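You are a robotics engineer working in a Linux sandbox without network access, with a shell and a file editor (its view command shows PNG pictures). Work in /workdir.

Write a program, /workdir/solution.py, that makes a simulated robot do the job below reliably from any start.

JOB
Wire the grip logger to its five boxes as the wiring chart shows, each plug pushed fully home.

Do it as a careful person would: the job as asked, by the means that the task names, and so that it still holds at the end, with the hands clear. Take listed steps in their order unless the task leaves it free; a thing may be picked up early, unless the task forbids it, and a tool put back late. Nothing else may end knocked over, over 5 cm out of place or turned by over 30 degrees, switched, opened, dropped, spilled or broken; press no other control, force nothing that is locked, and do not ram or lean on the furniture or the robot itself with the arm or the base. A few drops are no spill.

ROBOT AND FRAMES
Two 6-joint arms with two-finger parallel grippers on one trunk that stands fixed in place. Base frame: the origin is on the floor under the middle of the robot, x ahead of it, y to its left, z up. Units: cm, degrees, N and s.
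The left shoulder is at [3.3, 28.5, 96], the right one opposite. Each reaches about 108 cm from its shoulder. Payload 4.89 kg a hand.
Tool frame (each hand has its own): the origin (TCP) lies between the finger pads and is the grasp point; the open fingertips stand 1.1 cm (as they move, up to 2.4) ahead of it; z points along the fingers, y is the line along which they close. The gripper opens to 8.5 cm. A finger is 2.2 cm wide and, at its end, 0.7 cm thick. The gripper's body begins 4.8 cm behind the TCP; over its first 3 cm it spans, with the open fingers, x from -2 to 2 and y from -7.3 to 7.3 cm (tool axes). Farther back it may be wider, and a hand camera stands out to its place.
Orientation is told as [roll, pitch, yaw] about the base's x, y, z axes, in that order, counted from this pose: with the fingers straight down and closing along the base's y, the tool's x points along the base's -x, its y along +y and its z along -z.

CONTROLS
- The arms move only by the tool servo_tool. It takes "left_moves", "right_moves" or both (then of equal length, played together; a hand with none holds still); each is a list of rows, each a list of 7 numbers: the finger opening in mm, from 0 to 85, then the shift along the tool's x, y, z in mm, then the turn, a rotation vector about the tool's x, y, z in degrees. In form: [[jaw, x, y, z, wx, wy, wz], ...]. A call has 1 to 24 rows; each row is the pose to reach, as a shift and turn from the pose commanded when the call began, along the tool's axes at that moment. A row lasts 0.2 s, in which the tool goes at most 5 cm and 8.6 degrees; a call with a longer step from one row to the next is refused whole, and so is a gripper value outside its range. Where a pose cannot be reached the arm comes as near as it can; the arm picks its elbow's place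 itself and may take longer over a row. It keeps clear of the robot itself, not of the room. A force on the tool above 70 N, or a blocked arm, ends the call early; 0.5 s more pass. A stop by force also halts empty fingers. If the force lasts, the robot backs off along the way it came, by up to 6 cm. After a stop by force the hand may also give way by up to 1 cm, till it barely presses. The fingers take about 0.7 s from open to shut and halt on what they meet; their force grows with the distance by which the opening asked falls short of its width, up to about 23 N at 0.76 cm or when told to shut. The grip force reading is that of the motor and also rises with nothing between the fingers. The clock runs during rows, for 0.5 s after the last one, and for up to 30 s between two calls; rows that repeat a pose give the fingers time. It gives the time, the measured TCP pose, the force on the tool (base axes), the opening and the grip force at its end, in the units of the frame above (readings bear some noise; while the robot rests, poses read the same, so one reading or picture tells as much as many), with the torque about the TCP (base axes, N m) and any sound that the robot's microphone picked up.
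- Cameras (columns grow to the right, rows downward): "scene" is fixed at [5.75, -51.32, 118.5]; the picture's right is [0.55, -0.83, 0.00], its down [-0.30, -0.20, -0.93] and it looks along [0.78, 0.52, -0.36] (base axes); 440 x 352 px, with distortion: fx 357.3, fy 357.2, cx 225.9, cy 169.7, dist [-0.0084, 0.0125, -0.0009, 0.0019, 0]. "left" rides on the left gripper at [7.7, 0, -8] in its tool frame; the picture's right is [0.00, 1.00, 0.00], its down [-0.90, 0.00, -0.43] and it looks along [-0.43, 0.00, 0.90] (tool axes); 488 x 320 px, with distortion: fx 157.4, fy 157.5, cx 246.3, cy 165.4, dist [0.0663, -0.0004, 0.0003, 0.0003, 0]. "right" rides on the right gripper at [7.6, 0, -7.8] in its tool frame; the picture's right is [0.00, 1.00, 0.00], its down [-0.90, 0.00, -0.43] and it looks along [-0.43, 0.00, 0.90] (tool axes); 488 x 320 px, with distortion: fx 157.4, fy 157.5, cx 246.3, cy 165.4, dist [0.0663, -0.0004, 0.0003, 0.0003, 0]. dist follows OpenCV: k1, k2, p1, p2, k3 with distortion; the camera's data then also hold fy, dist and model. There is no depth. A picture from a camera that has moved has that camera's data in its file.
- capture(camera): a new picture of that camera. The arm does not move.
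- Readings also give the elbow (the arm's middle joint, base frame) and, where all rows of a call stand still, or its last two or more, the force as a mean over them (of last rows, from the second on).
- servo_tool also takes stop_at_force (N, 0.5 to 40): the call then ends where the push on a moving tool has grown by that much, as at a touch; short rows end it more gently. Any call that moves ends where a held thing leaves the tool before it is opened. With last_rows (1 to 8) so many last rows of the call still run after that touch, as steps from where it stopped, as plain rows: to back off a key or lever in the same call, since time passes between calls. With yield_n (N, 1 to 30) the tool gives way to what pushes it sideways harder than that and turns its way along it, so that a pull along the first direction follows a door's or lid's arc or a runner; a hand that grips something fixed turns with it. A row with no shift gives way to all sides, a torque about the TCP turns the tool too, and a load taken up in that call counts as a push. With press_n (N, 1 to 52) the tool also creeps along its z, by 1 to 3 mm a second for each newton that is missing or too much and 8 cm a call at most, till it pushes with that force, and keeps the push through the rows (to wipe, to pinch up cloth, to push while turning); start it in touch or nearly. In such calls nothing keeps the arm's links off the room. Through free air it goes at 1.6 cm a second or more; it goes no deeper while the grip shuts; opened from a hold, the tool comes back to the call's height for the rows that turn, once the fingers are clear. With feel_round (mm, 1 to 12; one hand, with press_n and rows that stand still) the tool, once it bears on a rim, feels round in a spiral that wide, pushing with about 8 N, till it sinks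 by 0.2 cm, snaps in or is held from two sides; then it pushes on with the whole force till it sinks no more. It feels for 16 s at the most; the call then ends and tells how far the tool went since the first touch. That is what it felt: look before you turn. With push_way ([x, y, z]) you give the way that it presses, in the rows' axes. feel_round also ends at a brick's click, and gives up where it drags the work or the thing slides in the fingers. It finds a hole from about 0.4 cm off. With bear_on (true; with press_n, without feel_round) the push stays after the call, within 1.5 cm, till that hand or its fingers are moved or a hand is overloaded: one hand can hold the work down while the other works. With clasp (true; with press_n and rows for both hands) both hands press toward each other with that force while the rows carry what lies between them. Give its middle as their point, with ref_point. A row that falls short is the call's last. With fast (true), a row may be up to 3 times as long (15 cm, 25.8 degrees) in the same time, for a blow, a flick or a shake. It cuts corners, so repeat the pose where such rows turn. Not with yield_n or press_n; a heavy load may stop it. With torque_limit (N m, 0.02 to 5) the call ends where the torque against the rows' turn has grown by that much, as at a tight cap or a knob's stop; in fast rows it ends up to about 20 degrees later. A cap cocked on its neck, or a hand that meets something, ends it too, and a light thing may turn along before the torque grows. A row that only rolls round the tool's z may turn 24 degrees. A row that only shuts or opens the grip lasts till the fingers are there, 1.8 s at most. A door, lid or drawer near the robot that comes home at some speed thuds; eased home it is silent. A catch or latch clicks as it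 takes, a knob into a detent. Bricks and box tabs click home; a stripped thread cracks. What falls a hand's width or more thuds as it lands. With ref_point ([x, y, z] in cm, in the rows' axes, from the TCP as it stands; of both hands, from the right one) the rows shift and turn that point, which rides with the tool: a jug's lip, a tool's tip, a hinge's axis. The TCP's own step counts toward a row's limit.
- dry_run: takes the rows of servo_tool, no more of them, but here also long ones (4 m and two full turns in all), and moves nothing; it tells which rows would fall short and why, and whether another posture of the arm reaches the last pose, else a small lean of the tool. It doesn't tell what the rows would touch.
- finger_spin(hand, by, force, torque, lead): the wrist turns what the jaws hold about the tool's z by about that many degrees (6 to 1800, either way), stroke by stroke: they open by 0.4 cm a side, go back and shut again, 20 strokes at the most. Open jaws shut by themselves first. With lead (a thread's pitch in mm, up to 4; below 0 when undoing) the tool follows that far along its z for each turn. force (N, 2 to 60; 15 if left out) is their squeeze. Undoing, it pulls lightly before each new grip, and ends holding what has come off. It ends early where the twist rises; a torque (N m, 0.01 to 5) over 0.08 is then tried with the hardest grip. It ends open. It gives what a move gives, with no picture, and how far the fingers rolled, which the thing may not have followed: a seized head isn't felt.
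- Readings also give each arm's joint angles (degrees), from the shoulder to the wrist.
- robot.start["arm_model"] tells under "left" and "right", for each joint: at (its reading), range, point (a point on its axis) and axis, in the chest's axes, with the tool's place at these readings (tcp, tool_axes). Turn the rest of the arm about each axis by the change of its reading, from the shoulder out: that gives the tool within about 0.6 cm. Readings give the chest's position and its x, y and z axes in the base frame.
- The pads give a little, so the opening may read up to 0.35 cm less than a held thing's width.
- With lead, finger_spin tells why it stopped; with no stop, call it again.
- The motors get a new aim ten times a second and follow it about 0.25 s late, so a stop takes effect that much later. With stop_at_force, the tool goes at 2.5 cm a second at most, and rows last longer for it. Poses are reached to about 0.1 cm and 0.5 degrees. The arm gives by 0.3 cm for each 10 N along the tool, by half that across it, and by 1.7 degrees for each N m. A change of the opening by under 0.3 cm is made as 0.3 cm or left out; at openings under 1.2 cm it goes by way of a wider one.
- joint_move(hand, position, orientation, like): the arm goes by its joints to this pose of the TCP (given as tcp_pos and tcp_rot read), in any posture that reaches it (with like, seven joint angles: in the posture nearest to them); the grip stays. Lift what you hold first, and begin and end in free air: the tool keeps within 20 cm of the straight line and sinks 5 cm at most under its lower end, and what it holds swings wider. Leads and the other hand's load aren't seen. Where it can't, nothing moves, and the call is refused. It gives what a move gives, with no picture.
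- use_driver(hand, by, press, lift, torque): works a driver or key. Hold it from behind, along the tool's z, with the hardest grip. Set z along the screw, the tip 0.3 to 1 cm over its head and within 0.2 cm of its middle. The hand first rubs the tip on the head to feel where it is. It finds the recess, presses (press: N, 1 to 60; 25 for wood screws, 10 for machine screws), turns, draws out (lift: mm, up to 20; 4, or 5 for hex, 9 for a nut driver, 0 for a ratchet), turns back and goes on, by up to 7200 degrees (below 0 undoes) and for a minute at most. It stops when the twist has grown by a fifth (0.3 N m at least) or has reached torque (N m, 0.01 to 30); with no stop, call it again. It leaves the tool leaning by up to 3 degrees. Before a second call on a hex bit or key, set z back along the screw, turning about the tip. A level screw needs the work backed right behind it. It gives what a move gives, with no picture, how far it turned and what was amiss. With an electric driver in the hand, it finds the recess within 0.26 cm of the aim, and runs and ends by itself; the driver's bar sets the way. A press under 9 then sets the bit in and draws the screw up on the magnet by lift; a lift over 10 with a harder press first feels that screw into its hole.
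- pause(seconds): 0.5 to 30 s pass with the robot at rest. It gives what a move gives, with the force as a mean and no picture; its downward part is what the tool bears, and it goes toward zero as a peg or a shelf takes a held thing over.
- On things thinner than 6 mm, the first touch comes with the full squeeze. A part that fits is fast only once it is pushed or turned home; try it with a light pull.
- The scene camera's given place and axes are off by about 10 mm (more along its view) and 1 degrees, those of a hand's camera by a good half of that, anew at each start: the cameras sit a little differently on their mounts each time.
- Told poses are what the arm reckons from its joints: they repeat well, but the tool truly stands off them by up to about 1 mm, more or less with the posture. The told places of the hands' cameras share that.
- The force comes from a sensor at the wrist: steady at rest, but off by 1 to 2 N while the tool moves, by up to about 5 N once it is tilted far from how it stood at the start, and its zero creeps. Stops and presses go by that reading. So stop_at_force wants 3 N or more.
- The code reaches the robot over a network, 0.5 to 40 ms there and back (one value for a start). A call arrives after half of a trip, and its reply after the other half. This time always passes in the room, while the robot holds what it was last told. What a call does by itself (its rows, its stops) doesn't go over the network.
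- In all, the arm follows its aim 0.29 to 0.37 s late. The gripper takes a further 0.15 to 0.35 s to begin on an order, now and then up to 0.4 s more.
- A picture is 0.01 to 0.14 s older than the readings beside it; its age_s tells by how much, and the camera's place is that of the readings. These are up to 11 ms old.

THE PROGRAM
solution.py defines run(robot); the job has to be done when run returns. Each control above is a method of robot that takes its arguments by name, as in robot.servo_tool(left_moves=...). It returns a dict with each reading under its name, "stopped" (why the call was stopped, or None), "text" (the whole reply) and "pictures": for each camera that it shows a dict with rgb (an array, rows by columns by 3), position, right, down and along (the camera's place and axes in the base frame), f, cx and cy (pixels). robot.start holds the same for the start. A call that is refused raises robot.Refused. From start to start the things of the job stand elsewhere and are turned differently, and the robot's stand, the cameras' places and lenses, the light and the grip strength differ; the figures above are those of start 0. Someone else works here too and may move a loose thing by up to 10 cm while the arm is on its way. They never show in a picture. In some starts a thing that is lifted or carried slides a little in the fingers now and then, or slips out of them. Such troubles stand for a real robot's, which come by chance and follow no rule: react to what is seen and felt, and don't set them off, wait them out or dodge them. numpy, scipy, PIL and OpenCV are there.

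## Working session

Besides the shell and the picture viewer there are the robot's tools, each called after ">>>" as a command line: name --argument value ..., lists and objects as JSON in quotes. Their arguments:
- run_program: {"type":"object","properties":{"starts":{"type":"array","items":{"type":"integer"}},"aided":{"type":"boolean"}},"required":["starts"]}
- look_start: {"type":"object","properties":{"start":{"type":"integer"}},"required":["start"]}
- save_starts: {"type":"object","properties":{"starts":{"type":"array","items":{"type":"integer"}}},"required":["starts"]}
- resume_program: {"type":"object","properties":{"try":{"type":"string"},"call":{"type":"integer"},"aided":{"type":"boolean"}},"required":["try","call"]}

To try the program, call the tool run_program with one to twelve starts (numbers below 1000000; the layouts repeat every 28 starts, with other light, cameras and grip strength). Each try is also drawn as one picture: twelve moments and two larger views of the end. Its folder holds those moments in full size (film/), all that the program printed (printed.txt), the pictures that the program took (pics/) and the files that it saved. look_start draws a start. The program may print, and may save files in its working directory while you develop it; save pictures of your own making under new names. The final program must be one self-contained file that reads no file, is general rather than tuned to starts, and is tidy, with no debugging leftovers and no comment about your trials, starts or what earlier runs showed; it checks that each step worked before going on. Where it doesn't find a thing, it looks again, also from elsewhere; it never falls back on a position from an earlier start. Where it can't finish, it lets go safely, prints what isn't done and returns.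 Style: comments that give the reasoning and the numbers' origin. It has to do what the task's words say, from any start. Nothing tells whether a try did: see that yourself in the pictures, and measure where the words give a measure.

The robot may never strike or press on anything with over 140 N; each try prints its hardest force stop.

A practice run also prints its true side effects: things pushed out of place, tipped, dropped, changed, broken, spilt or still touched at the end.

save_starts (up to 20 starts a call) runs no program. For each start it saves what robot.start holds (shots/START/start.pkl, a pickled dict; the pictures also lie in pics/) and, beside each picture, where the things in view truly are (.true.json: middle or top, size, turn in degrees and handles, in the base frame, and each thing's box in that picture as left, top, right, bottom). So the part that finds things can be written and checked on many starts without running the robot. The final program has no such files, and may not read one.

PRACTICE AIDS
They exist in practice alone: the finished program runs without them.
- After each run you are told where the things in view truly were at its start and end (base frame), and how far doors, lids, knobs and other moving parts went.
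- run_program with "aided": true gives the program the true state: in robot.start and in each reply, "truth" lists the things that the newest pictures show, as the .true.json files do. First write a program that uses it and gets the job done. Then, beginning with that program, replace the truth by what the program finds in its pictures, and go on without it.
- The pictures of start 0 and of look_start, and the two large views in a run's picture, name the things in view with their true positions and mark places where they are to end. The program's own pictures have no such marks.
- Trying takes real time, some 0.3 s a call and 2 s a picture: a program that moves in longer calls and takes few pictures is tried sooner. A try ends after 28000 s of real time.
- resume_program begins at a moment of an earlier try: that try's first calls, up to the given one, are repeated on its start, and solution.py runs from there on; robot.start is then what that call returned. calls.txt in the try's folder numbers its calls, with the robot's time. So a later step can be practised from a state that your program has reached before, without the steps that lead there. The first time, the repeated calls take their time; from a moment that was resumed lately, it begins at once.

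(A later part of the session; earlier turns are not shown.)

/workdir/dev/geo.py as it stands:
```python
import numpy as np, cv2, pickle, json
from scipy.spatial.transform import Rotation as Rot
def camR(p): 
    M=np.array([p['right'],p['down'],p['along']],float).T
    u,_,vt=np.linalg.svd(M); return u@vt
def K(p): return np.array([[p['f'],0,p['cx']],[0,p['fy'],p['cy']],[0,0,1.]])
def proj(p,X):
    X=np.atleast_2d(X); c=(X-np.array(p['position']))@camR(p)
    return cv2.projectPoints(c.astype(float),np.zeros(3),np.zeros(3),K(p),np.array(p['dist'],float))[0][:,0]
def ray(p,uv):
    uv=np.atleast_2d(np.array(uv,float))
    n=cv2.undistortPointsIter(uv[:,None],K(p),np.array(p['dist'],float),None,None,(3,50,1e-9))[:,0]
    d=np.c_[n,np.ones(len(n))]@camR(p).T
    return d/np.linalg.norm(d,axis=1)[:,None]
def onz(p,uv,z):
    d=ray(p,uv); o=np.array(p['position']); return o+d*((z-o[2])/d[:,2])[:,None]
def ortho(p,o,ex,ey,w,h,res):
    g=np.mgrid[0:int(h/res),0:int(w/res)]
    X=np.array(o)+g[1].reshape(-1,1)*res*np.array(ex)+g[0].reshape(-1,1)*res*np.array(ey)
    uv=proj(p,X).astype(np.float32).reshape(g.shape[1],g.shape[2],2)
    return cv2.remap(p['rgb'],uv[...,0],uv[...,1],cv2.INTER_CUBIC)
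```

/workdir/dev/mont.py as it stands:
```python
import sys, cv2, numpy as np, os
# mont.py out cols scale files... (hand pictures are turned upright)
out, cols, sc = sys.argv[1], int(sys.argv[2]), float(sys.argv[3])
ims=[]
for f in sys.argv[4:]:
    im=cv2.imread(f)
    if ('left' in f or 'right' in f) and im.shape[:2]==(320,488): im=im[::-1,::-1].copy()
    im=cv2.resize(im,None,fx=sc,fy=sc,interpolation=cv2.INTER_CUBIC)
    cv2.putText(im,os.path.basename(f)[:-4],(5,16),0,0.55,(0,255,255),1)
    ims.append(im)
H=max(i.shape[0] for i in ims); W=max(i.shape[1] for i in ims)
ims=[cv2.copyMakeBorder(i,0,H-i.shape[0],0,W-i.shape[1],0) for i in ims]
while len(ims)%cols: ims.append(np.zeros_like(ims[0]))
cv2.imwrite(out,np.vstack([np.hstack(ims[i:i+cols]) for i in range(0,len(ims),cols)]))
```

>>> run_program --starts '[0,4,22,23,26,15]'

```text
start 0: the program ran to its end; ended at 16 s after 21 calls; force stops 0; side effects: none; picture: runs/006_start0/film.png
truly, at the start (base frame, cm): black lead middle [76.2, 17.5, 74.2]; black plug middle [67.5, 12.8, 74.6], turned 83.0 degrees; black plug middle [68.9, 24.2, 74.6], turned 83.0 degrees; red lead middle [86.4, 30.6, 77.6]; red plug middle [77.2, 25.2, 74.7], turned 84.0 degrees; red plug middle [78.3, 36.5, 74.7], turned 84.0 degrees; yellow lead middle [79.4, -1.2, 74.3]; yellow plug middle [71.3, -8.5, 74.7], turned 101.0 degrees; yellow plug middle [69.2, 2.7, 74.7], turned 101.0 degrees; white lead middle [82.8, -38.5, 74.2]; white plug middle [81.0, -46.6, 74.5], turned 97.0 degrees; white plug middle [79.1, -33.9, 74.5], turned 84.0 degrees; green lead middle [79.3, -15.4, 74.2]; green plug middle [76.0, -24.5, 74.6], turned 124.0 degrees; green plug middle [69.6, -15.1, 74.6], turned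 124.0 degrees
truly, at the end (base frame, cm): black lead middle [76.2, 17.5, 74.2]; black plug middle [67.5, 12.8, 74.6], turned 83.0 degrees; black plug middle [68.9, 24.2, 74.6], turned 83.0 degrees; red lead middle [86.4, 30.6, 77.6]; red plug middle [77.2, 25.2, 74.7], turned 84.0 degrees; red plug middle [78.3, 36.5, 74.7], turned 84.0 degrees; yellow lead middle [79.4, -1.2, 74.3]; yellow plug middle [71.3, -8.5, 74.7], turned 101.0 degrees; yellow plug middle [69.2, 2.7, 74.7], turned 101.0 degrees; white lead middle [82.8, -38.5, 74.2]; white plug middle [81.0, -46.6, 74.5], turned 97.0 degrees; white plug middle [79.1, -33.9, 74.5], turned 84.0 degrees; green lead middle [79.3, -15.4, 74.2]; green plug middle [76.0, -24.5, 74.6], turned 124.0 degrees; green plug middle [69.6, -15.1, 74.6], turned 124.0 degrees; wiring chart middle [115.7, -10.2, 87.3], turned -103.0 degrees
start 1798161268.2027178
2.6 2.4 2.3 [ 0.01 -0.03  0.  ] [ 0.03 -0.01 -0.03]
2.1 3.2 4.3 [ 0.01 -0.07 -0.04] [-0.05 -0.02 -0.09]
2.9 2.9 6.9 [0.03 0.06 0.02] [-0.05  0.05  0.06]
3.3 2.4 9.8 [-0.07  0.03 -0.05] [ 0.01 -0.05 -0.02]
3.7 2.7 12.4 [ 0.01 -0.08  0.06] [ 0.03 -0.01  0.06]
2.4 2.0 14.3 [ 0.02  0.02 -0.11] [-0.01  0.   -0.07]
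1.9 1.9 16.0 [-0.04  0.03  0.09] [ 0.04 -0.02  0.06]
end 1798161304.7783127

start 4: the program ran to its end; ended at 18 s after 21 calls; force stops 0; side effects: none; picture: runs/006_start4/film.png
truly, at the start (base frame, cm): black lead middle [76.5, -0.4, 74.2]; black plug middle [67.7, -5.0, 74.6], turned 83.0 degrees; black plug middle [69.2, 6.4, 74.6], turned 83.0 degrees; red lead middle [81.0, 24.1, 74.3]; red plug middle [70.6, 22.1, 74.7], turned 54.0 degrees; red plug middle [77.4, 31.3, 74.7], turned 54.0 degrees; yellow lead middle [82.6, -9.8, 74.3]; yellow plug middle [75.2, -13.0, 74.7], turned 88.0 degrees; yellow plug middle [77.8, -0.5, 74.7], turned 81.0 degrees; white lead middle [78.5, -51.6, 74.2]; white plug middle [68.9, -53.6, 74.5], turned 66.0 degrees; white plug middle [73.5, -43.2, 74.5], turned 66.0 degrees; green lead middle [79.3, -23.4, 74.2]; green plug middle [71.7, -29.4, 74.6], turned 92.0 degrees; green plug middle [71.2, -18.0, 74.6], turned 92.0 degrees
truly, at the end (base frame, cm): black lead middle [76.5, -0.4, 74.2]; black plug middle [67.7, -5.0, 74.6], turned 83.0 degrees; black plug middle [69.2, 6.4, 74.6], turned 83.0 degrees; red lead middle [81.0, 24.1, 74.3]; red plug middle [70.6, 22.1, 74.7], turned 54.0 degrees; red plug middle [77.4, 31.3, 74.7], turned 54.0 degrees; yellow lead middle [82.6, -9.8, 74.3]; yellow plug middle [75.2, -13.0, 74.7], turned 88.0 degrees; yellow plug middle [77.8, -0.5, 74.7], turned 81.0 degrees; white lead middle [78.5, -51.6, 74.2]; white plug middle [68.9, -53.6, 74.5], turned 66.0 degrees; white plug middle [73.5, -43.2, 74.5], turned 66.0 degrees; green lead middle [79.3, -23.4, 74.2]; green plug middle [71.7, -29.4, 74.6], turned 92.0 degrees; green plug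 middle [71.2, -18.0, 74.6], turned 92.0 degrees; wiring chart middle [117.8, 0.4, 87.3], turned -83.0 degrees
start 1798161241.9122143
3.9 2.6 3.0 [-0.06  0.08 -0.1 ] [-0.01  0.07 -0.07]
3.6 3.1 5.8 [ 0.01 -0.04  0.04] [-0.02 -0.07  0.1 ]
3.4 2.9 8.3 [-0.03 -0.07  0.08] [ 0.03 -0.02 -0.04]
3.1 3.1 11.2 [0.02 0.04 0.01] [-0.03  0.02  0.05]
2.5 2.2 13.9 [ 0.07 -0.08  0.03] [ 0.06 -0.03  0.05]
2.2 2.2 15.8 [ 0.02  0.04 -0.01] [-0.    0.03 -0.05]
4.9 2.6 18.1 [-0.03 -0.03  0.04] [ 0.04  0.09 -0.04]
end 1798161284.4385886

start 22: the program ran to its end; ended at 16 s after 21 calls; force stops 0; side effects: none; picture: runs/006_start22/film.png
truly, at the start (base frame, cm): black lead middle [81.5, 13.7, 74.2]; black plug middle [77.0, 5.3, 74.6], turned 119.0 degrees; black plug middle [71.4, 15.3, 74.6], turned 119.0 degrees; red lead middle [83.2, 31.5, 74.3]; red plug middle [75.8, 34.3, 74.7], turned 59.0 degrees; red plug middle [81.7, 44.1, 74.7], turned 59.0 degrees; yellow lead middle [82.4, -4.8, 74.3]; yellow plug middle [75.9, -11.6, 74.7], turned 95.0 degrees; yellow plug middle [74.9, -0.3, 74.7], turned 95.0 degrees; white lead middle [77.1, -45.2, 74.2]; white plug middle [67.6, -47.6, 74.5], turned 69.0 degrees; white plug middle [71.7, -36.9, 74.5], turned 69.0 degrees; green lead middle [80.6, -25.0, 74.2]; green plug middle [73.1, -30.6, 74.6], turned 90.0 degrees; green plug middle [72.5, -19.3, 74.6], turned 91.0 degrees
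truly, at the end (base frame, cm): black lead middle [81.5, 13.7, 74.2]; black plug middle [77.0, 5.3, 74.6], turned 119.0 degrees; black plug middle [71.4, 15.3, 74.6], turned 119.0 degrees; red lead middle [83.2, 31.5, 74.3]; red plug middle [75.8, 34.3, 74.7], turned 59.0 degrees; red plug middle [81.7, 44.1, 74.7], turned 59.0 degrees; yellow lead middle [82.4, -4.8, 74.3]; yellow plug middle [75.9, -11.6, 74.7], turned 95.0 degrees; yellow plug middle [74.9, -0.3, 74.7], turned 95.0 degrees; white lead middle [77.1, -45.2, 74.2]; white plug middle [67.6, -47.6, 74.5], turned 69.0 degrees; white plug middle [71.7, -36.9, 74.5], turned 69.0 degrees; green lead middle [80.6, -25.0, 74.2]; green plug middle [73.1, -30.6, 74.6], turned 90.0 degrees; green plug middle [72.5, -19.3, 74.6], turned 91.0 degrees; wiring chart middle [118.9, -12.4, 87.3], turned -89.0 degrees
start 1798161241.1323707
2.9 2.6 2.2 [ 0.07 -0.09  0.04] [ 0.03 -0.09 -0.1 ]
2.3 3.1 4.2 [-0.09  0.04 -0.03] [-0.08  0.02  0.11]
2.9 3.1 6.8 [-0.   -0.01 -0.01] [ 0.02 -0.01 -0.05]
2.7 2.2 9.8 [0.03 0.01 0.08] [ 0.02 -0.02  0.06]
2.7 3.1 12.3 [-0.01  0.03 -0.03] [-0.02  0.01  0.03]
2.5 2.2 14.2 [ 0.04 -0.04 -0.05] [ 0.09 -0.01 -0.06]
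2.0 2.0 15.9 [-0.04 -0.05  0.03] [-0.15  0.03  0.07]
end 1798161277.8800325

start 23: the program ran to its end; ended at 17 s after 21 calls; force stops 0; side effects: none; picture: runs/006_start23/film.png
truly, at the start (base frame, cm): black lead middle [76.6, 2.5, 74.6]; black plug middle [70.1, -7.0, 74.6], turned 88.0 degrees; black plug middle [70.2, 4.3, 75.1], turned 87.0 degrees; red lead middle [81.2, 23.4, 74.3]; red plug middle [71.3, 18.2, 74.7], turned 87.0 degrees; red plug middle [71.9, 29.6, 74.7], turned 87.0 degrees; yellow lead middle [82.3, -8.8, 74.3]; yellow plug middle [73.6, -12.0, 74.7], turned 58.0 degrees; yellow plug middle [79.6, -2.3, 74.7], turned 58.0 degrees; white lead middle [76.3, -41.7, 74.2]; white plug middle [70.1, -49.3, 74.5], turned 105.0 degrees; white plug middle [67.1, -38.3, 74.5], turned 105.0 degrees; green lead middle [75.3, -28.0, 74.2]; green plug middle [67.1, -33.1, 74.6], turned 86.0 degrees; green plug middle [67.8, -21.8, 74.6], turned 86.0 degrees
truly, at the end (base frame, cm): black lead middle [76.6, 2.5, 74.6]; black plug middle [70.1, -7.0, 74.6], turned 88.0 degrees; black plug middle [70.2, 4.3, 75.1], turned 87.0 degrees; red lead middle [81.2, 23.4, 74.3]; red plug middle [71.3, 18.2, 74.7], turned 87.0 degrees; red plug middle [71.9, 29.6, 74.7], turned 87.0 degrees; yellow lead middle [82.3, -8.8, 74.3]; yellow plug middle [73.6, -12.0, 74.7], turned 58.0 degrees; yellow plug middle [79.6, -2.3, 74.7], turned 58.0 degrees; white lead middle [76.3, -41.7, 74.2]; white plug middle [70.1, -49.3, 74.5], turned 105.0 degrees; white plug middle [67.1, -38.3, 74.5], turned 105.0 degrees; green lead middle [75.3, -28.0, 74.2]; green plug middle [67.1, -33.1, 74.6], turned 86.0 degrees; green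 plug middle [67.8, -21.8, 74.6], turned 86.0 degrees; wiring chart middle [115.1, 4.8, 87.3], turned -80.0 degrees
start 1798161234.5904915
3.4 2.9 2.3 [ 0.04  0.   -0.04] [0.03 0.   0.01]
2.5 3.0 4.3 [-0.03 -0.03 -0.02] [-0.06 -0.   -0.08]
3.4 3.3 7.0 [-0.06  0.   -0.01] [-0.01  0.02  0.02]
3.7 2.6 10.0 [ 0.07 -0.01  0.1 ] [-0.01 -0.02  0.01]
2.9 2.8 12.6 [-0.01 -0.01  0.  ] [-0.03  0.02 -0.05]
2.4 2.5 14.6 [-0.01 -0.01  0.  ] [ 0.04 -0.05  0.08]
2.5 2.2 17.1 [0.   0.03 0.04] [0.01 0.16 0.02]
end 1798161274.9447808

start 26: the program ran to its end; ended at 19 s after 21 calls; force stops 0; side effects: none; picture: runs/006_start26/film.png
truly, at the start (base frame, cm): black lead middle [77.8, -7.8, 74.2]; black plug middle [69.3, -12.9, 74.6], turned 85.0 degrees; black plug middle [70.2, -1.5, 74.6], turned 85.0 degrees; red lead middle [83.1, 18.5, 74.3]; red plug middle [76.3, 11.9, 74.7], turned 97.0 degrees; red plug middle [75.0, 23.3, 74.7], turned 97.0 degrees; yellow lead middle [85.4, -8.3, 78.0]; yellow plug middle [80.1, -18.9, 74.7], turned 106.0 degrees; yellow plug middle [77.0, -7.9, 74.7], turned 106.0 degrees; white lead middle [78.9, -51.0, 74.2]; white plug middle [70.3, -55.9, 74.5], turned 84.0 degrees; white plug middle [71.4, -44.5, 74.5], turned 84.0 degrees; green lead middle [78.4, -28.4, 74.2]; green plug middle [74.0, -37.0, 74.6], turned 117.0 degrees; green plug middle [68.9, -26.8, 74.6], turned 117.0 degrees
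truly, at the end (base frame, cm): black lead middle [77.8, -7.8, 74.2]; black plug middle [69.3, -12.9, 74.6], turned 85.0 degrees; black plug middle [70.2, -1.5, 74.6], turned 85.0 degrees; red lead middle [83.1, 18.5, 74.3]; red plug middle [76.3, 11.9, 74.7], turned 97.0 degrees; red plug middle [75.0, 23.3, 74.7], turned 97.0 degrees; yellow lead middle [85.4, -8.3, 78.0]; yellow plug middle [80.1, -18.9, 74.7], turned 106.0 degrees; yellow plug middle [77.0, -7.9, 74.7], turned 106.0 degrees; white lead middle [78.9, -51.0, 74.2]; white plug middle [70.3, -55.9, 74.5], turned 84.0 degrees; white plug middle [71.4, -44.5, 74.5], turned 84.0 degrees; green lead middle [78.4, -28.4, 74.2]; green plug middle [74.0, -37.0, 74.6], turned 117.0 degrees; green plug middle [68.9, -26.8, 74.6], turned 117.0 degrees; wiring chart middle [114.5, -13.7, 87.3], turned -93.0 degrees
start 1798161276.614658
3.3 2.4 3.3 [ 0.01  0.12 -0.1 ] [ 0.03 -0.09 -0.03]
2.8 3.9 6.1 [-0.06 -0.13  0.07] [0.04 0.09 0.11]
3.8 2.5 8.6 [ 0.04 -0.01  0.03] [-0.06 -0.1  -0.01]
4.2 2.6 11.6 [ 0.01  0.04 -0.01] [0.02 0.08 0.08]
2.8 2.4 14.2 [-0.01 -0.08  0.02] [-0.02 -0.02  0.04]
2.1 2.2 16.2 [ 0.04  0.05 -0.01] [ 0.03 -0.07 -0.14]
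2.7 2.3 18.6 [-0.09  0.04  0.01] [ 0.07  0.24 -0.01]
end 1798161316.731228

start 15: the program ran to its end; ended at 17 s after 21 calls; force stops 0; side effects: none; picture: runs/006_start15/film.png
truly, at the start (base frame, cm): black lead middle [76.8, 22.4, 74.2]; black plug middle [68.5, 16.9, 74.6], turned 89.0 degrees; black plug middle [68.8, 28.3, 74.6], turned 89.0 degrees; red lead middle [81.3, 36.1, 74.3]; red plug middle [71.1, 35.2, 74.7], turned 58.0 degrees; red plug middle [77.2, 44.9, 74.7], turned 58.0 degrees; yellow lead middle [82.0, -0.1, 74.3]; yellow plug middle [73.2, -5.1, 74.7], turned 70.0 degrees; yellow plug middle [77.1, 5.6, 74.7], turned 70.0 degrees; white lead middle [82.7, -33.6, 75.3]; white plug middle [86.1, -42.9, 74.5], turned 113.0 degrees; white plug middle [81.2, -32.7, 74.8], turned 131.0 degrees; green lead middle [74.0, -17.7, 74.2]; green plug middle [65.5, -22.2, 74.6], turned 82.0 degrees; green plug middle [67.1, -10.9, 74.6], turned 82.0 degrees
truly, at the end (base frame, cm): black lead middle [76.8, 22.4, 74.2]; black plug middle [68.5, 16.9, 74.6], turned 89.0 degrees; black plug middle [68.8, 28.3, 74.6], turned 89.0 degrees; red lead middle [81.3, 36.1, 74.3]; red plug middle [71.1, 35.2, 74.7], turned 58.0 degrees; red plug middle [77.2, 44.9, 74.7], turned 58.0 degrees; yellow lead middle [82.0, -0.1, 74.3]; yellow plug middle [73.2, -5.1, 74.7], turned 70.0 degrees; yellow plug middle [77.1, 5.6, 74.7], turned 70.0 degrees; white lead middle [82.7, -33.6, 75.3]; white plug middle [86.1, -42.9, 74.5], turned 113.0 degrees; white plug middle [81.2, -32.7, 74.8], turned 131.0 degrees; green lead middle [74.0, -17.7, 74.2]; green plug middle [65.5, -22.2, 74.6], turned 82.0 degrees; green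 plug middle [67.1, -10.9, 74.6], turned 82.0 degrees; wiring chart middle [119.8, -3.3, 87.3], turned -91.0 degrees
start 1798161242.676447
3.7 2.9 2.1 [ 0.1  -0.07 -0.1 ] [ 0.09  0.02 -0.04]
2.7 3.9 4.2 [-0.1  -0.04  0.11] [-0.17 -0.02  0.08]
2.3 3.3 6.7 [-0.04  0.01 -0.05] [ 0.01 -0.01 -0.01]
4.8 2.7 9.7 [0.09 0.07 0.11] [ 0.1  -0.01  0.11]
5.0 2.9 12.5 [ 0.01 -0.09 -0.06] [-0.01 -0.05 -0.06]
2.2 2.0 14.4 [0.08 0.07 0.08] [0.03 0.1  0.05]
2.3 2.3 16.7 [-0.08  0.07 -0.12] [ 0.06 -0.1  -0.07]
end 1798161285.6518302
```

```bash
cd /workdir; ls runs; grep -h -E "^(start|end)" runs/*/printed.txt
```

```text
002_start1
004_start0
005_start0
006_start0
006_start15
006_start22
006_start23
006_start26
006_start4
start 1798161268.2027178
end 1798161304.7783127
start 1798161242.676447
end 1798161285.6518302
start 1798161241.1323707
end 1798161277.8800325
start 1798161234.5904915
end 1798161274.9447808
start 1798161276.614658
end 1798161316.731228
start 1798161241.9122143
end 1798161284.4385886
```

```bash
cd /workdir; python3 dev/mont.py view/a.png 4 0.9 $(ls runs/006_start26/pics/0*_left.png | tail -7) $(ls runs/006_start15/pics/0*_right.png | tail -7) runs/006_start22/pics/018_right.png runs/006_start4/pics/018_right.png; ls runs/006_start26/pics/*.png | head -20
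```

```text
runs/006_start26/pics/000_left.png
runs/006_start26/pics/000_right.png
runs/006_start26/pics/000_scene.png
runs/006_start26/pics/002_left.png
runs/006_start26/pics/003_right.png
runs/006_start26/pics/006_left.png
runs/006_start26/pics/007_right.png
runs/006_start26/pics/009_left.png
runs/006_start26/pics/010_right.png
runs/006_start26/pics/013_left.png
runs/006_start26/pics/014_right.png
runs/006_start26/pics/016_left.png
runs/006_start26/pics/017_right.png
runs/006_start26/pics/019_left.png
runs/006_start26/pics/020_right.png
runs/006_start26/pics/023_left.png
runs/006_start26/pics/024_right.png[ WARN:0@0.139] global loadsave.cpp:275 findDecoder imread_('runs/006_start22/pics/018_right.png'): can't open/read file: check file path/integrity
Traceback (most recent call last):
  File "/workdir/dev/mont.py", line 7, in <module>
    if ('left' in f or 'right' in f) and im.shape[:2]==(320,488): im=im[::-1,::-1].copy()
                                         ^^^^^^^^
AttributeError: 'NoneType' object has no attribute 'shape'
```

View /workdir/view/a.png

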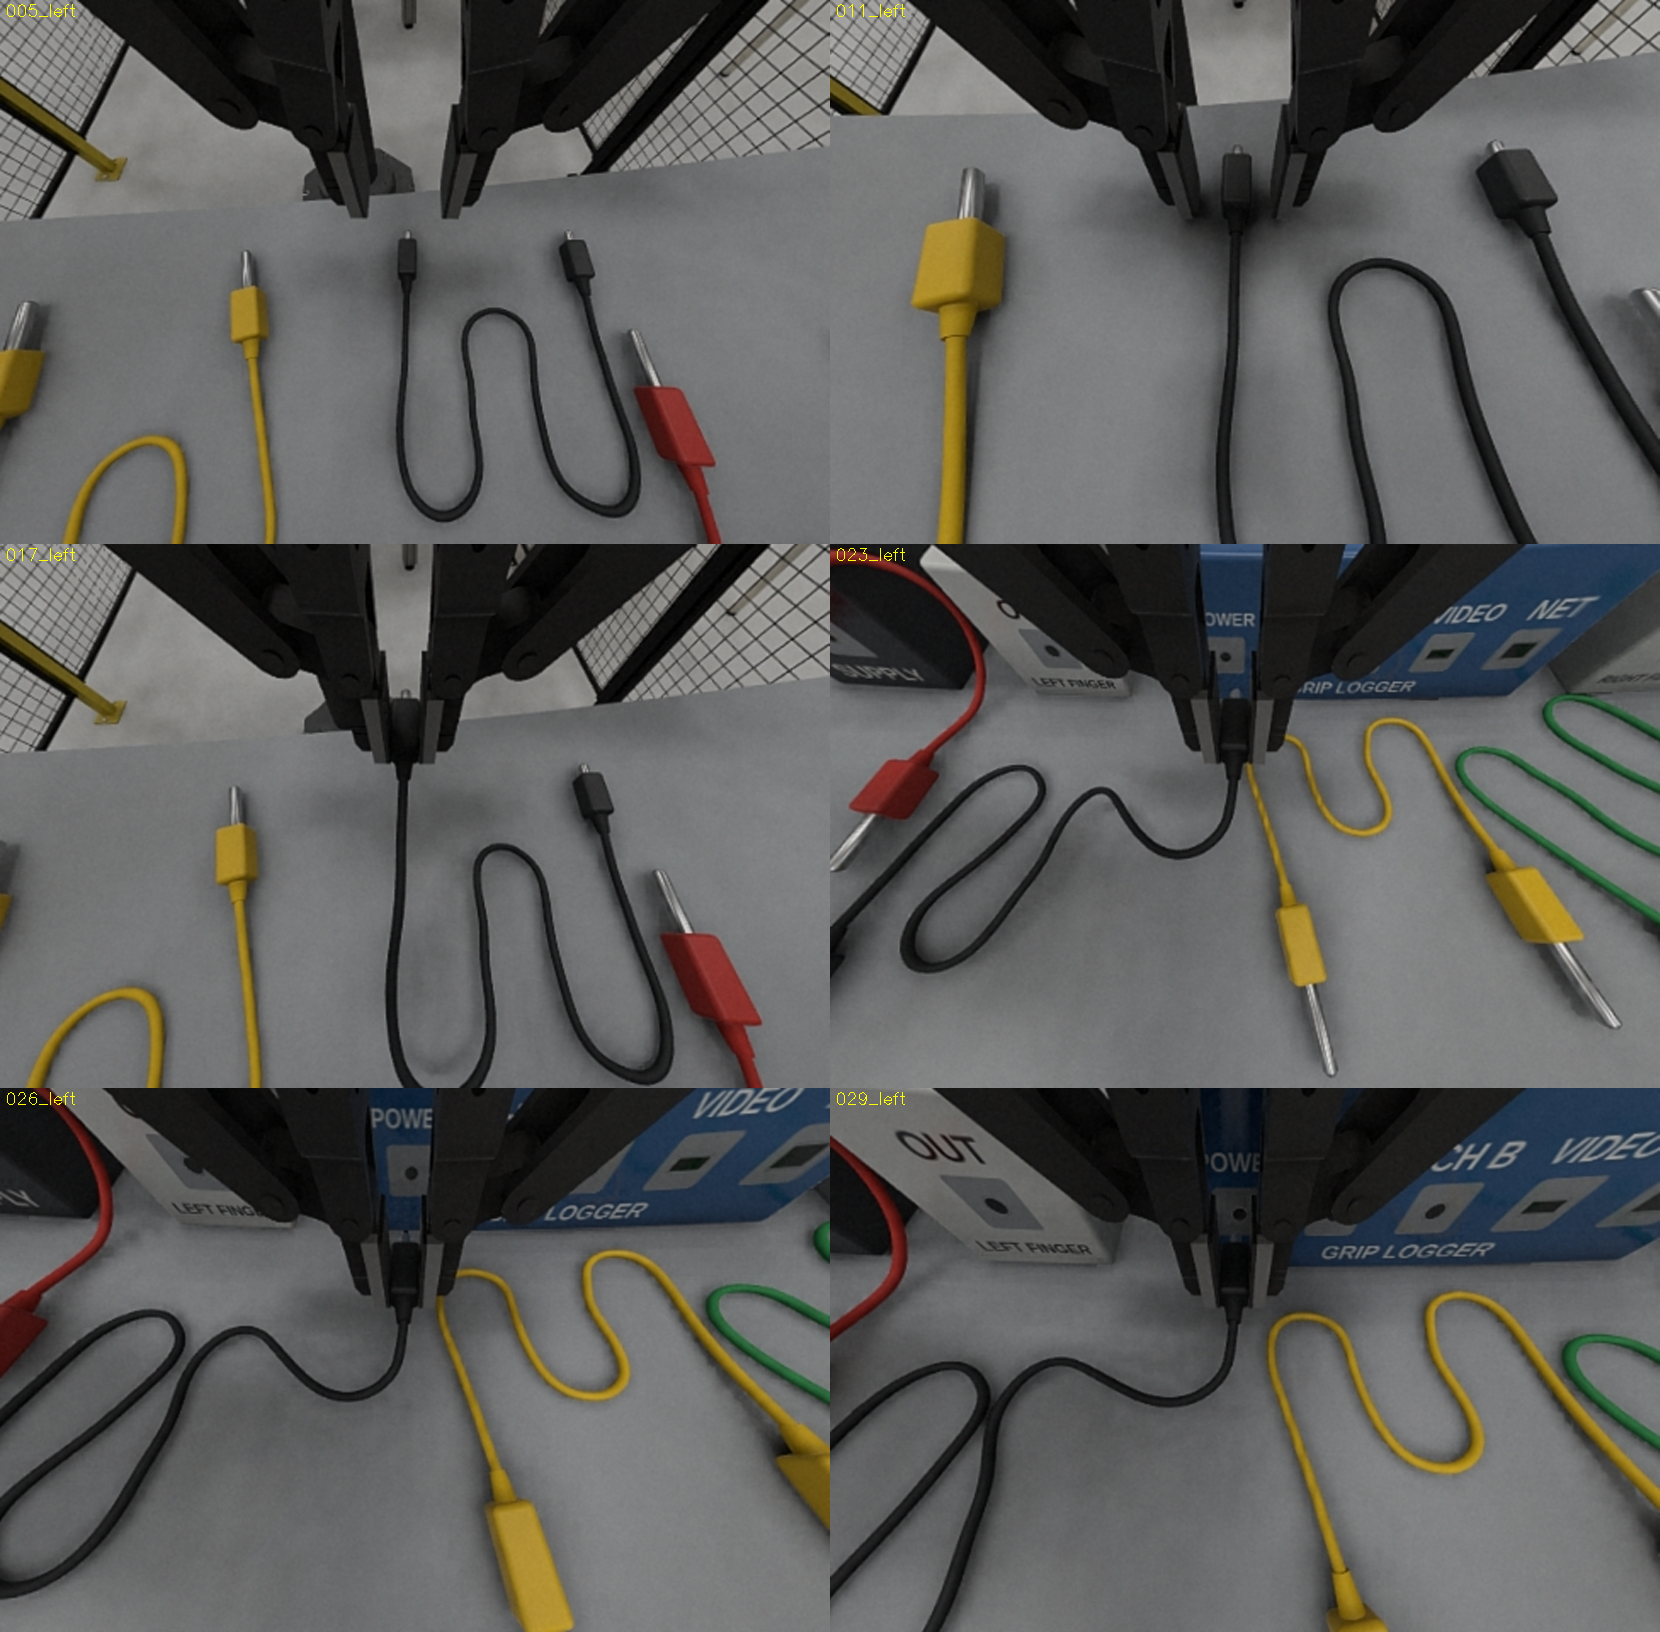

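```bash
cd /workdir; rm view/a.png; python3 dev/mont.py view/a.png 4 0.85 $(ls runs/006_start26/pics/0*_left.png | tail -7) $(ls runs/006_start15/pics/0*_right.png | tail -7) $(ls runs/006_start22/pics/0*_right.png | tail -1) $(ls runs/006_start4/pics/0*_right.png | tail -1)
```

```text
(no output)
```

View /workdir/view/a.png

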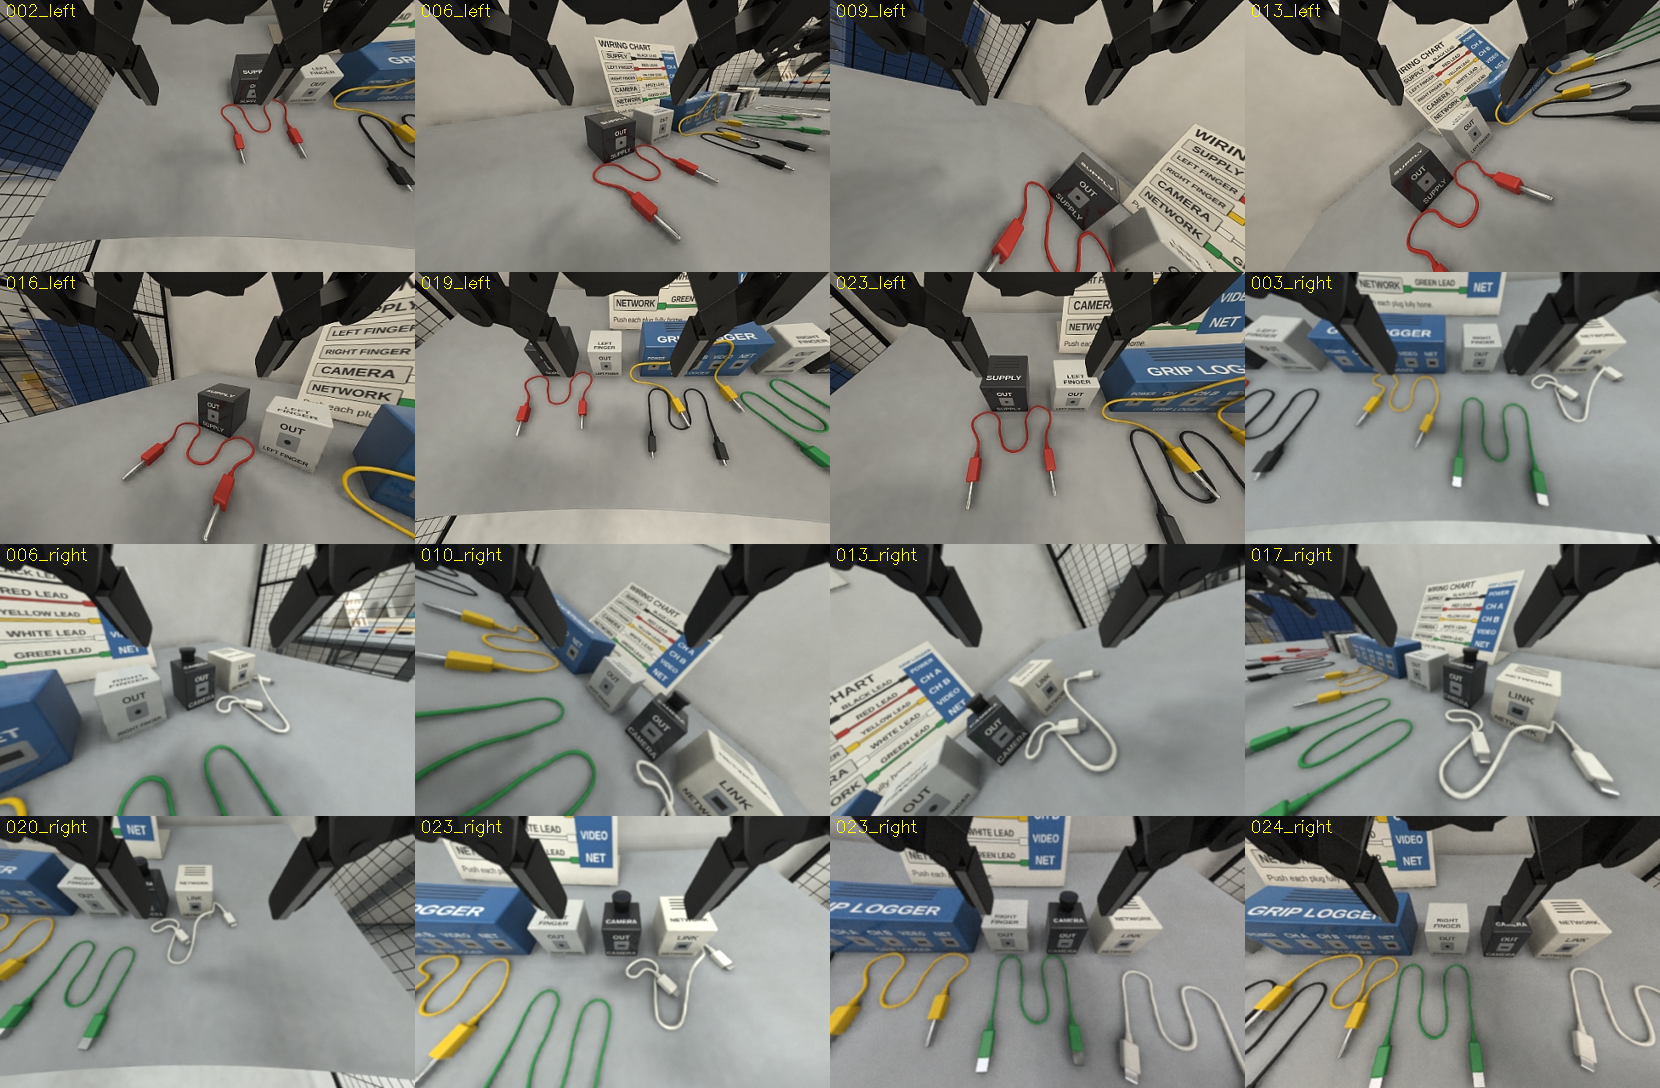

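```bash
cd /workdir; cat > dev/t1.py <<'EOF'
import sys; sys.path.insert(0,'dev')
from geo import *
from scipy.optimize import least_squares
from scipy.ndimage import maximum_filter
RES=0.08
def tmpl(w,h,round_):
    a=(np.arange(27*4)-27*2+.5)*RES/4; X,Y=np.meshgrid(a,a)
    m=(np.hypot(X,Y)<w/2) if round_ else (abs(X)<w/2)&(abs(Y)<h/2)
    m=cv2.resize(m.astype(np.float32),(27,27),interpolation=cv2.INTER_AREA)
    return 1-cv2.GaussianBlur(m,(0,0),1.3)
T=[tmpl(.7,.7,1),tmpl(1.3,.55,0),tmpl(1.3,.9,0)]
def detect(p):
    y0=p['position'][1]+35
    im=ortho(p,[87.3,y0,82],[0,-1,0],[0,0,-1],70,8.5,RES)
    g=im.astype(np.float32).mean(2)
    S=np.array([cv2.matchTemplate(g,t,cv2.TM_CCOEFF_NORMED) for t in T]); s=S.max(0)
    out=[]
    for v,u in zip(*np.nonzero((s==maximum_filter(s,15))&(s>.72))):
        out.append((y0-(u+13)*RES,82-(v+13)*RES,s[v,u],S[:,v,u].argmax()))
        cv2.circle(im,(u+13,v+13),16,(255,0,0),1); cv2.putText(im,'%d %.2f'%(S[:,v,u].argmax(),s[v,u]),(u-10,v-6),0,.35,(255,255,0))
    return im,out
if __name__=='__main__':
    cols=[]
    for s in (26,15):
        L=pickle.load(open(f'runs/006_start{s}/log.pkl','rb'))
        cols.append(np.vstack([detect(p)[0] for p in L]))
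    cv2.imwrite('view/a.png',np.hstack(cols)[...,::-1])
EOF
python3 dev/t1.py
```

```text
(no output)
```

View /workdir/view/a.png

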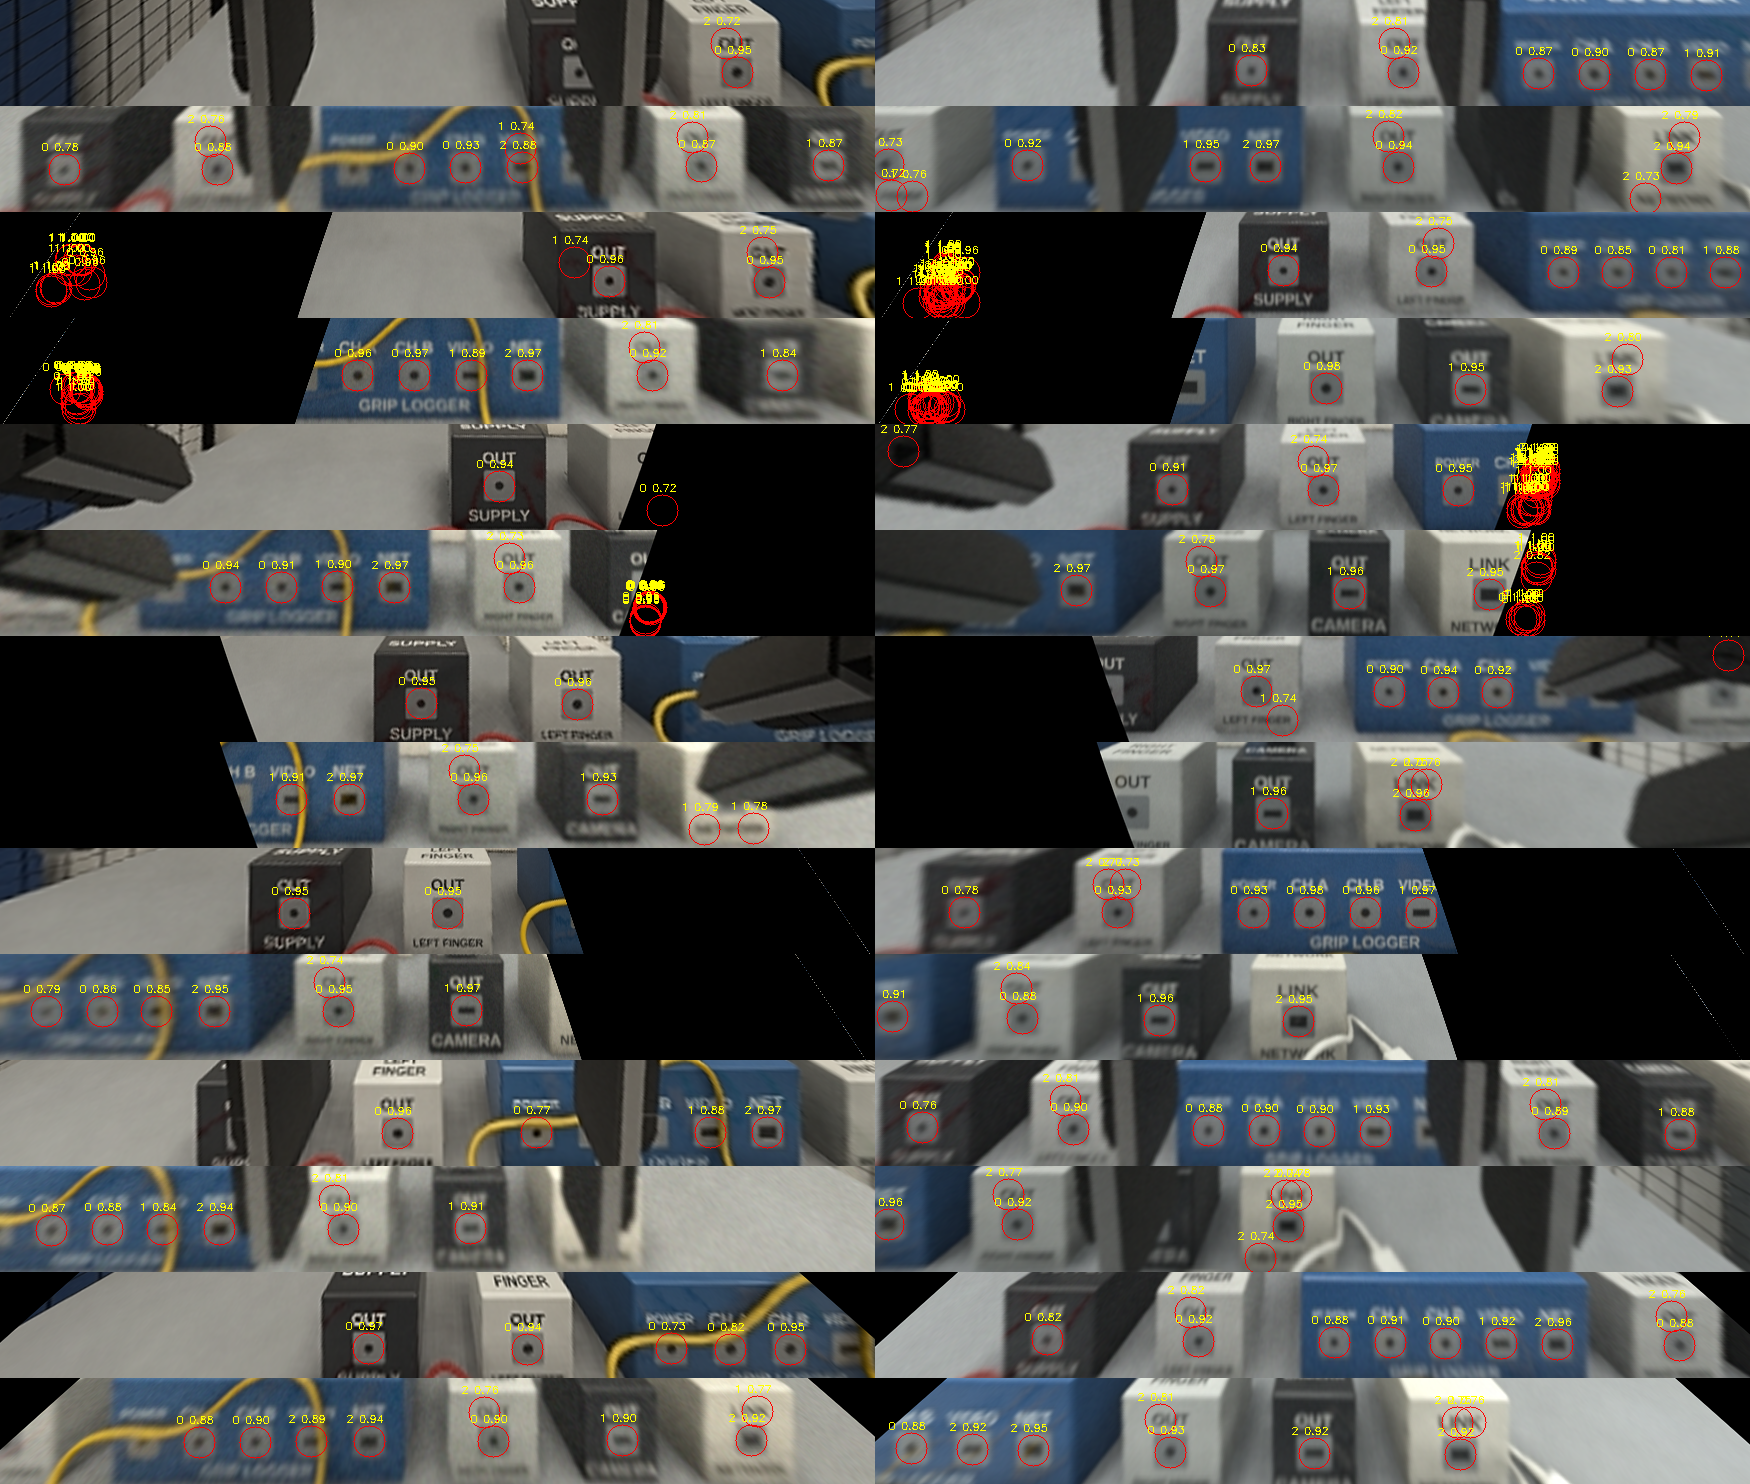

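```bash
cd /workdir; cat > dev/t2.py <<'EOF'
import sys; sys.path.insert(0,'dev')
from geo import *
from t1 import detect, T, RES
from scipy.optimize import least_squares
SH=[0,0,0,0,0,1,2,0,1,2]
OFF=np.array([31,20,9,4.5,0,-4.5,-9,-19,-29,-39.])
def cor(p,e):
    q=dict(p); R=camR(p); q['position']=np.array(p['position'])+R@e[:3]; R=R@Rot.from_rotvec(e[3:],degrees=True).as_matrix()
    q['right'],q['down'],q['along']=R.T; return q
def meas(p,X,sh,win=8,yaw=0):
    n=13+win; ex=np.array([np.sin(yaw),-np.cos(yaw),0]); ey=np.array([0,0,-1.])
    c=(X-p['position'])@camR(p)
    uv=proj(p,X)[0]
    if c[2]<3 or not(14<uv[0]<474 and 14<uv[1]<306): return None
    im=ortho(p,X-n*RES*(ex+ey),ex,ey,(2*n+1.5)*RES,(2*n+1.5)*RES,RES).astype(np.float32).mean(2)
    s=cv2.matchTemplate(im,T[sh],cv2.TM_CCOEFF_NORMED)
    v,u=np.unravel_index(s.argmax(),s.shape)
    if s[v,u]<.85 or min(u,v)==0 or max(u,v)==2*win: return None
    du=.5*(s[v,u-1]-s[v,u+1])/(s[v,u-1]-2*s[v,u]+s[v,u+1]); dv=.5*(s[v-1,u]-s[v+1,u])/(s[v-1,u]-2*s[v,u]+s[v+1,u])
    return proj(p,X+RES*((u+du-win)*ex+(v+dv-win)*ey))[0]
def solve(L,verbose=True):
    D=[detect(p)[1] for p in L]
    allp=np.array([d for dd in D for d in dd if .84<d[2]<.99 and 76<d[1]<79])
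    sc=lambda y0:sum(np.sum((abs(allp[:,0]-y0-o)<(.8 if 2<=j<=6 else 2.5))&(allp[:,3]==SH[j])) for j,o in enumerate(OFF))
    ys=np.arange(-15,15,.2); y0=ys[np.argmax([sc(y) for y in ys])]
    X=np.zeros((10,3))
    for j,o in enumerate(OFF):
        m=(abs(allp[:,0]-y0-o)<(1.5 if 2<=j<=6 else 4.5))&(allp[:,3]==SH[j])
        X[j]=[87.3,np.median(allp[m,0]) if m.any() else y0+o,77.5]
    E={'left':np.zeros(6),'right':np.zeros(6)}
    for win in (18,6,4):
        obs=[]
        for i,p in enumerate(L):
            q=cor(p,E[p['cam']])
            for j in range(10):
                uv=meas(q,X[j],SH[j],win)
                if uv is not None: obs.append((i,j,uv))
        def res(v):
            r=[v[:12]/np.tile([.6]*3+[.7]*3,2)*.3]; X=v[12:].reshape(10,3)
            for i,p in enumerate(L):
                o=[a for a in obs if a[0]==i]
                if o: r.append((proj(cor(p,v[:6] if p['cam']=='left' else v[6:12]),X[[a[1] for a in o]])-[a[2] for a in o]).ravel())
            return np.concatenate(r)
        f=least_squares(res,np.r_[E['left'],E['right'],X.ravel()],loss='soft_l1',f_scale=.4)
        E={'left':f.x[:6],'right':f.x[6:12]}; X=f.x[12:].reshape(10,3)
    if verbose:
        C=np.sqrt(np.diag(np.linalg.inv(f.jac.T@f.jac)))*.3
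        print(len(obs),'rms',np.round(np.median(abs(f.fun[12:]))*1.48,3),'L',E['left'].round(2),'R',E['right'].round(2)); print('   sd',C[:12].round(2),C[12:15].round(2))
        print('   x',X[:,0].round(2)); print('   y',(X[:,1]-X[4,1]).round(2),X[4,1].round(1)); print('   z',X[:,2].round(2))
    return E,X
if __name__=='__main__':
  np.set_printoptions(suppress=True,linewidth=200)
  for s in (0,4,22,23,26,15):
    L=pickle.load(open(f'runs/006_start{s}/log.pkl','rb'))
    E,X=solve(L); pickle.dump((E,X),open(f'dev/cal{s}.pkl','wb'))
EOF
time python3 dev/t2.py
```

```text
70 rms 0.117 L [-0.18 -0.03  0.55  0.3  -0.06 -0.47] R [-0.35 -0.09 -1.52  0.19  0.09  0.22]
   sd [0.04 0.05 0.03 0.1  0.07 0.06 0.03 0.05 0.03 0.08 0.05 0.05] [0.08 0.05 0.06]
   x [86.52 86.48 86.45 86.45 86.45 86.48 86.46 86.46 86.45 86.44]
   y [ 31.59  19.55   8.81   4.4    0.    -4.43  -8.82 -18.52 -28.52 -38.51] -2.1
   z [77.48 77.52 77.55 77.56 77.57 77.58 77.59 77.61 77.62 77.62]
60 rms 0.142 L [ 0.05  0.35 -0.86  0.28  0.16 -0.06] R [ 0.08  0.37  0.67 -0.35 -0.14 -0.7 ]
   sd [0.08 0.11 0.05 0.19 0.15 0.1  0.03 0.04 0.03 0.06 0.05 0.05] [0.09 0.03 0.07]
   x [86.54 86.45 86.47 86.5  86.51 86.52 86.53 86.51 86.53 86.5 ]
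   y [ 31.5   19.49   8.75   4.4    0.    -4.4   -8.78 -18.47 -28.44 -38.41] -7.1
   z [77.54 77.63 77.71 77.72 77.74 77.74 77.72 77.73 77.75 77.76]
71 rms 0.18 L [ 0.28 -0.19  0.06 -0.46 -0.29 -0.29] R [ 0.82 -0.3   0.62 -0.28  0.06 -0.71]
   sd [0.04 0.05 0.03 0.09 0.06 0.05 0.03 0.05 0.03 0.08 0.05 0.04] [0.04 0.03 0.04]
   x [86.51 86.45 86.46 86.45 86.48 86.51 86.48 86.49 86.48 86.46]
   y [ 31.51  19.5    8.78   4.38   0.    -4.43  -8.83 -18.54 -28.51 -38.49] -2.1
   z [77.51 77.54 77.55 77.55 77.57 77.57 77.59 77.6  77.64 77.64]
73 rms 0.141 L [-0.24  0.26 -1.    0.21 -0.38 -0.11] R [ 0.1  -0.32  0.02  0.44  0.31  0.57]
   sd [0.04 0.06 0.03 0.1  0.06 0.05 0.03 0.04 0.03 0.06 0.04 0.04] [0.05 0.03 0.04]
   x [86.41 86.36 86.38 86.42 86.43 86.45 86.43 86.42 86.44 86.45]
   y [ 31.48  19.49   8.79   4.4    0.    -4.4   -8.81 -18.49 -28.49 -38.47] -7.0
   z [77.5  77.53 77.56 77.57 77.57 77.56 77.59 77.6  77.62 77.61]Traceback (most recent call last):
  File "/workdir/dev/t2.py", line 55, in <module>
    E,X=solve(L); pickle.dump((E,X),open(f'dev/cal{s}.pkl','wb'))
        ~~~~~^^^
  File "/workdir/dev/t2.py", line 47, in solve
    C=np.sqrt(np.diag(np.linalg.inv(f.jac.T@f.jac)))*.3
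                      ~~~~~~~~~~~~~^^^^^^^^^^^^^^^
    ainv = _umath_linalg.inv(a, signature=signature)
    raise LinAlgError("Singular matrix")
numpy.linalg.LinAlgError: Singular matrix

real	0m34.258s
user	0m45.134s
sys	0m1.596s
```

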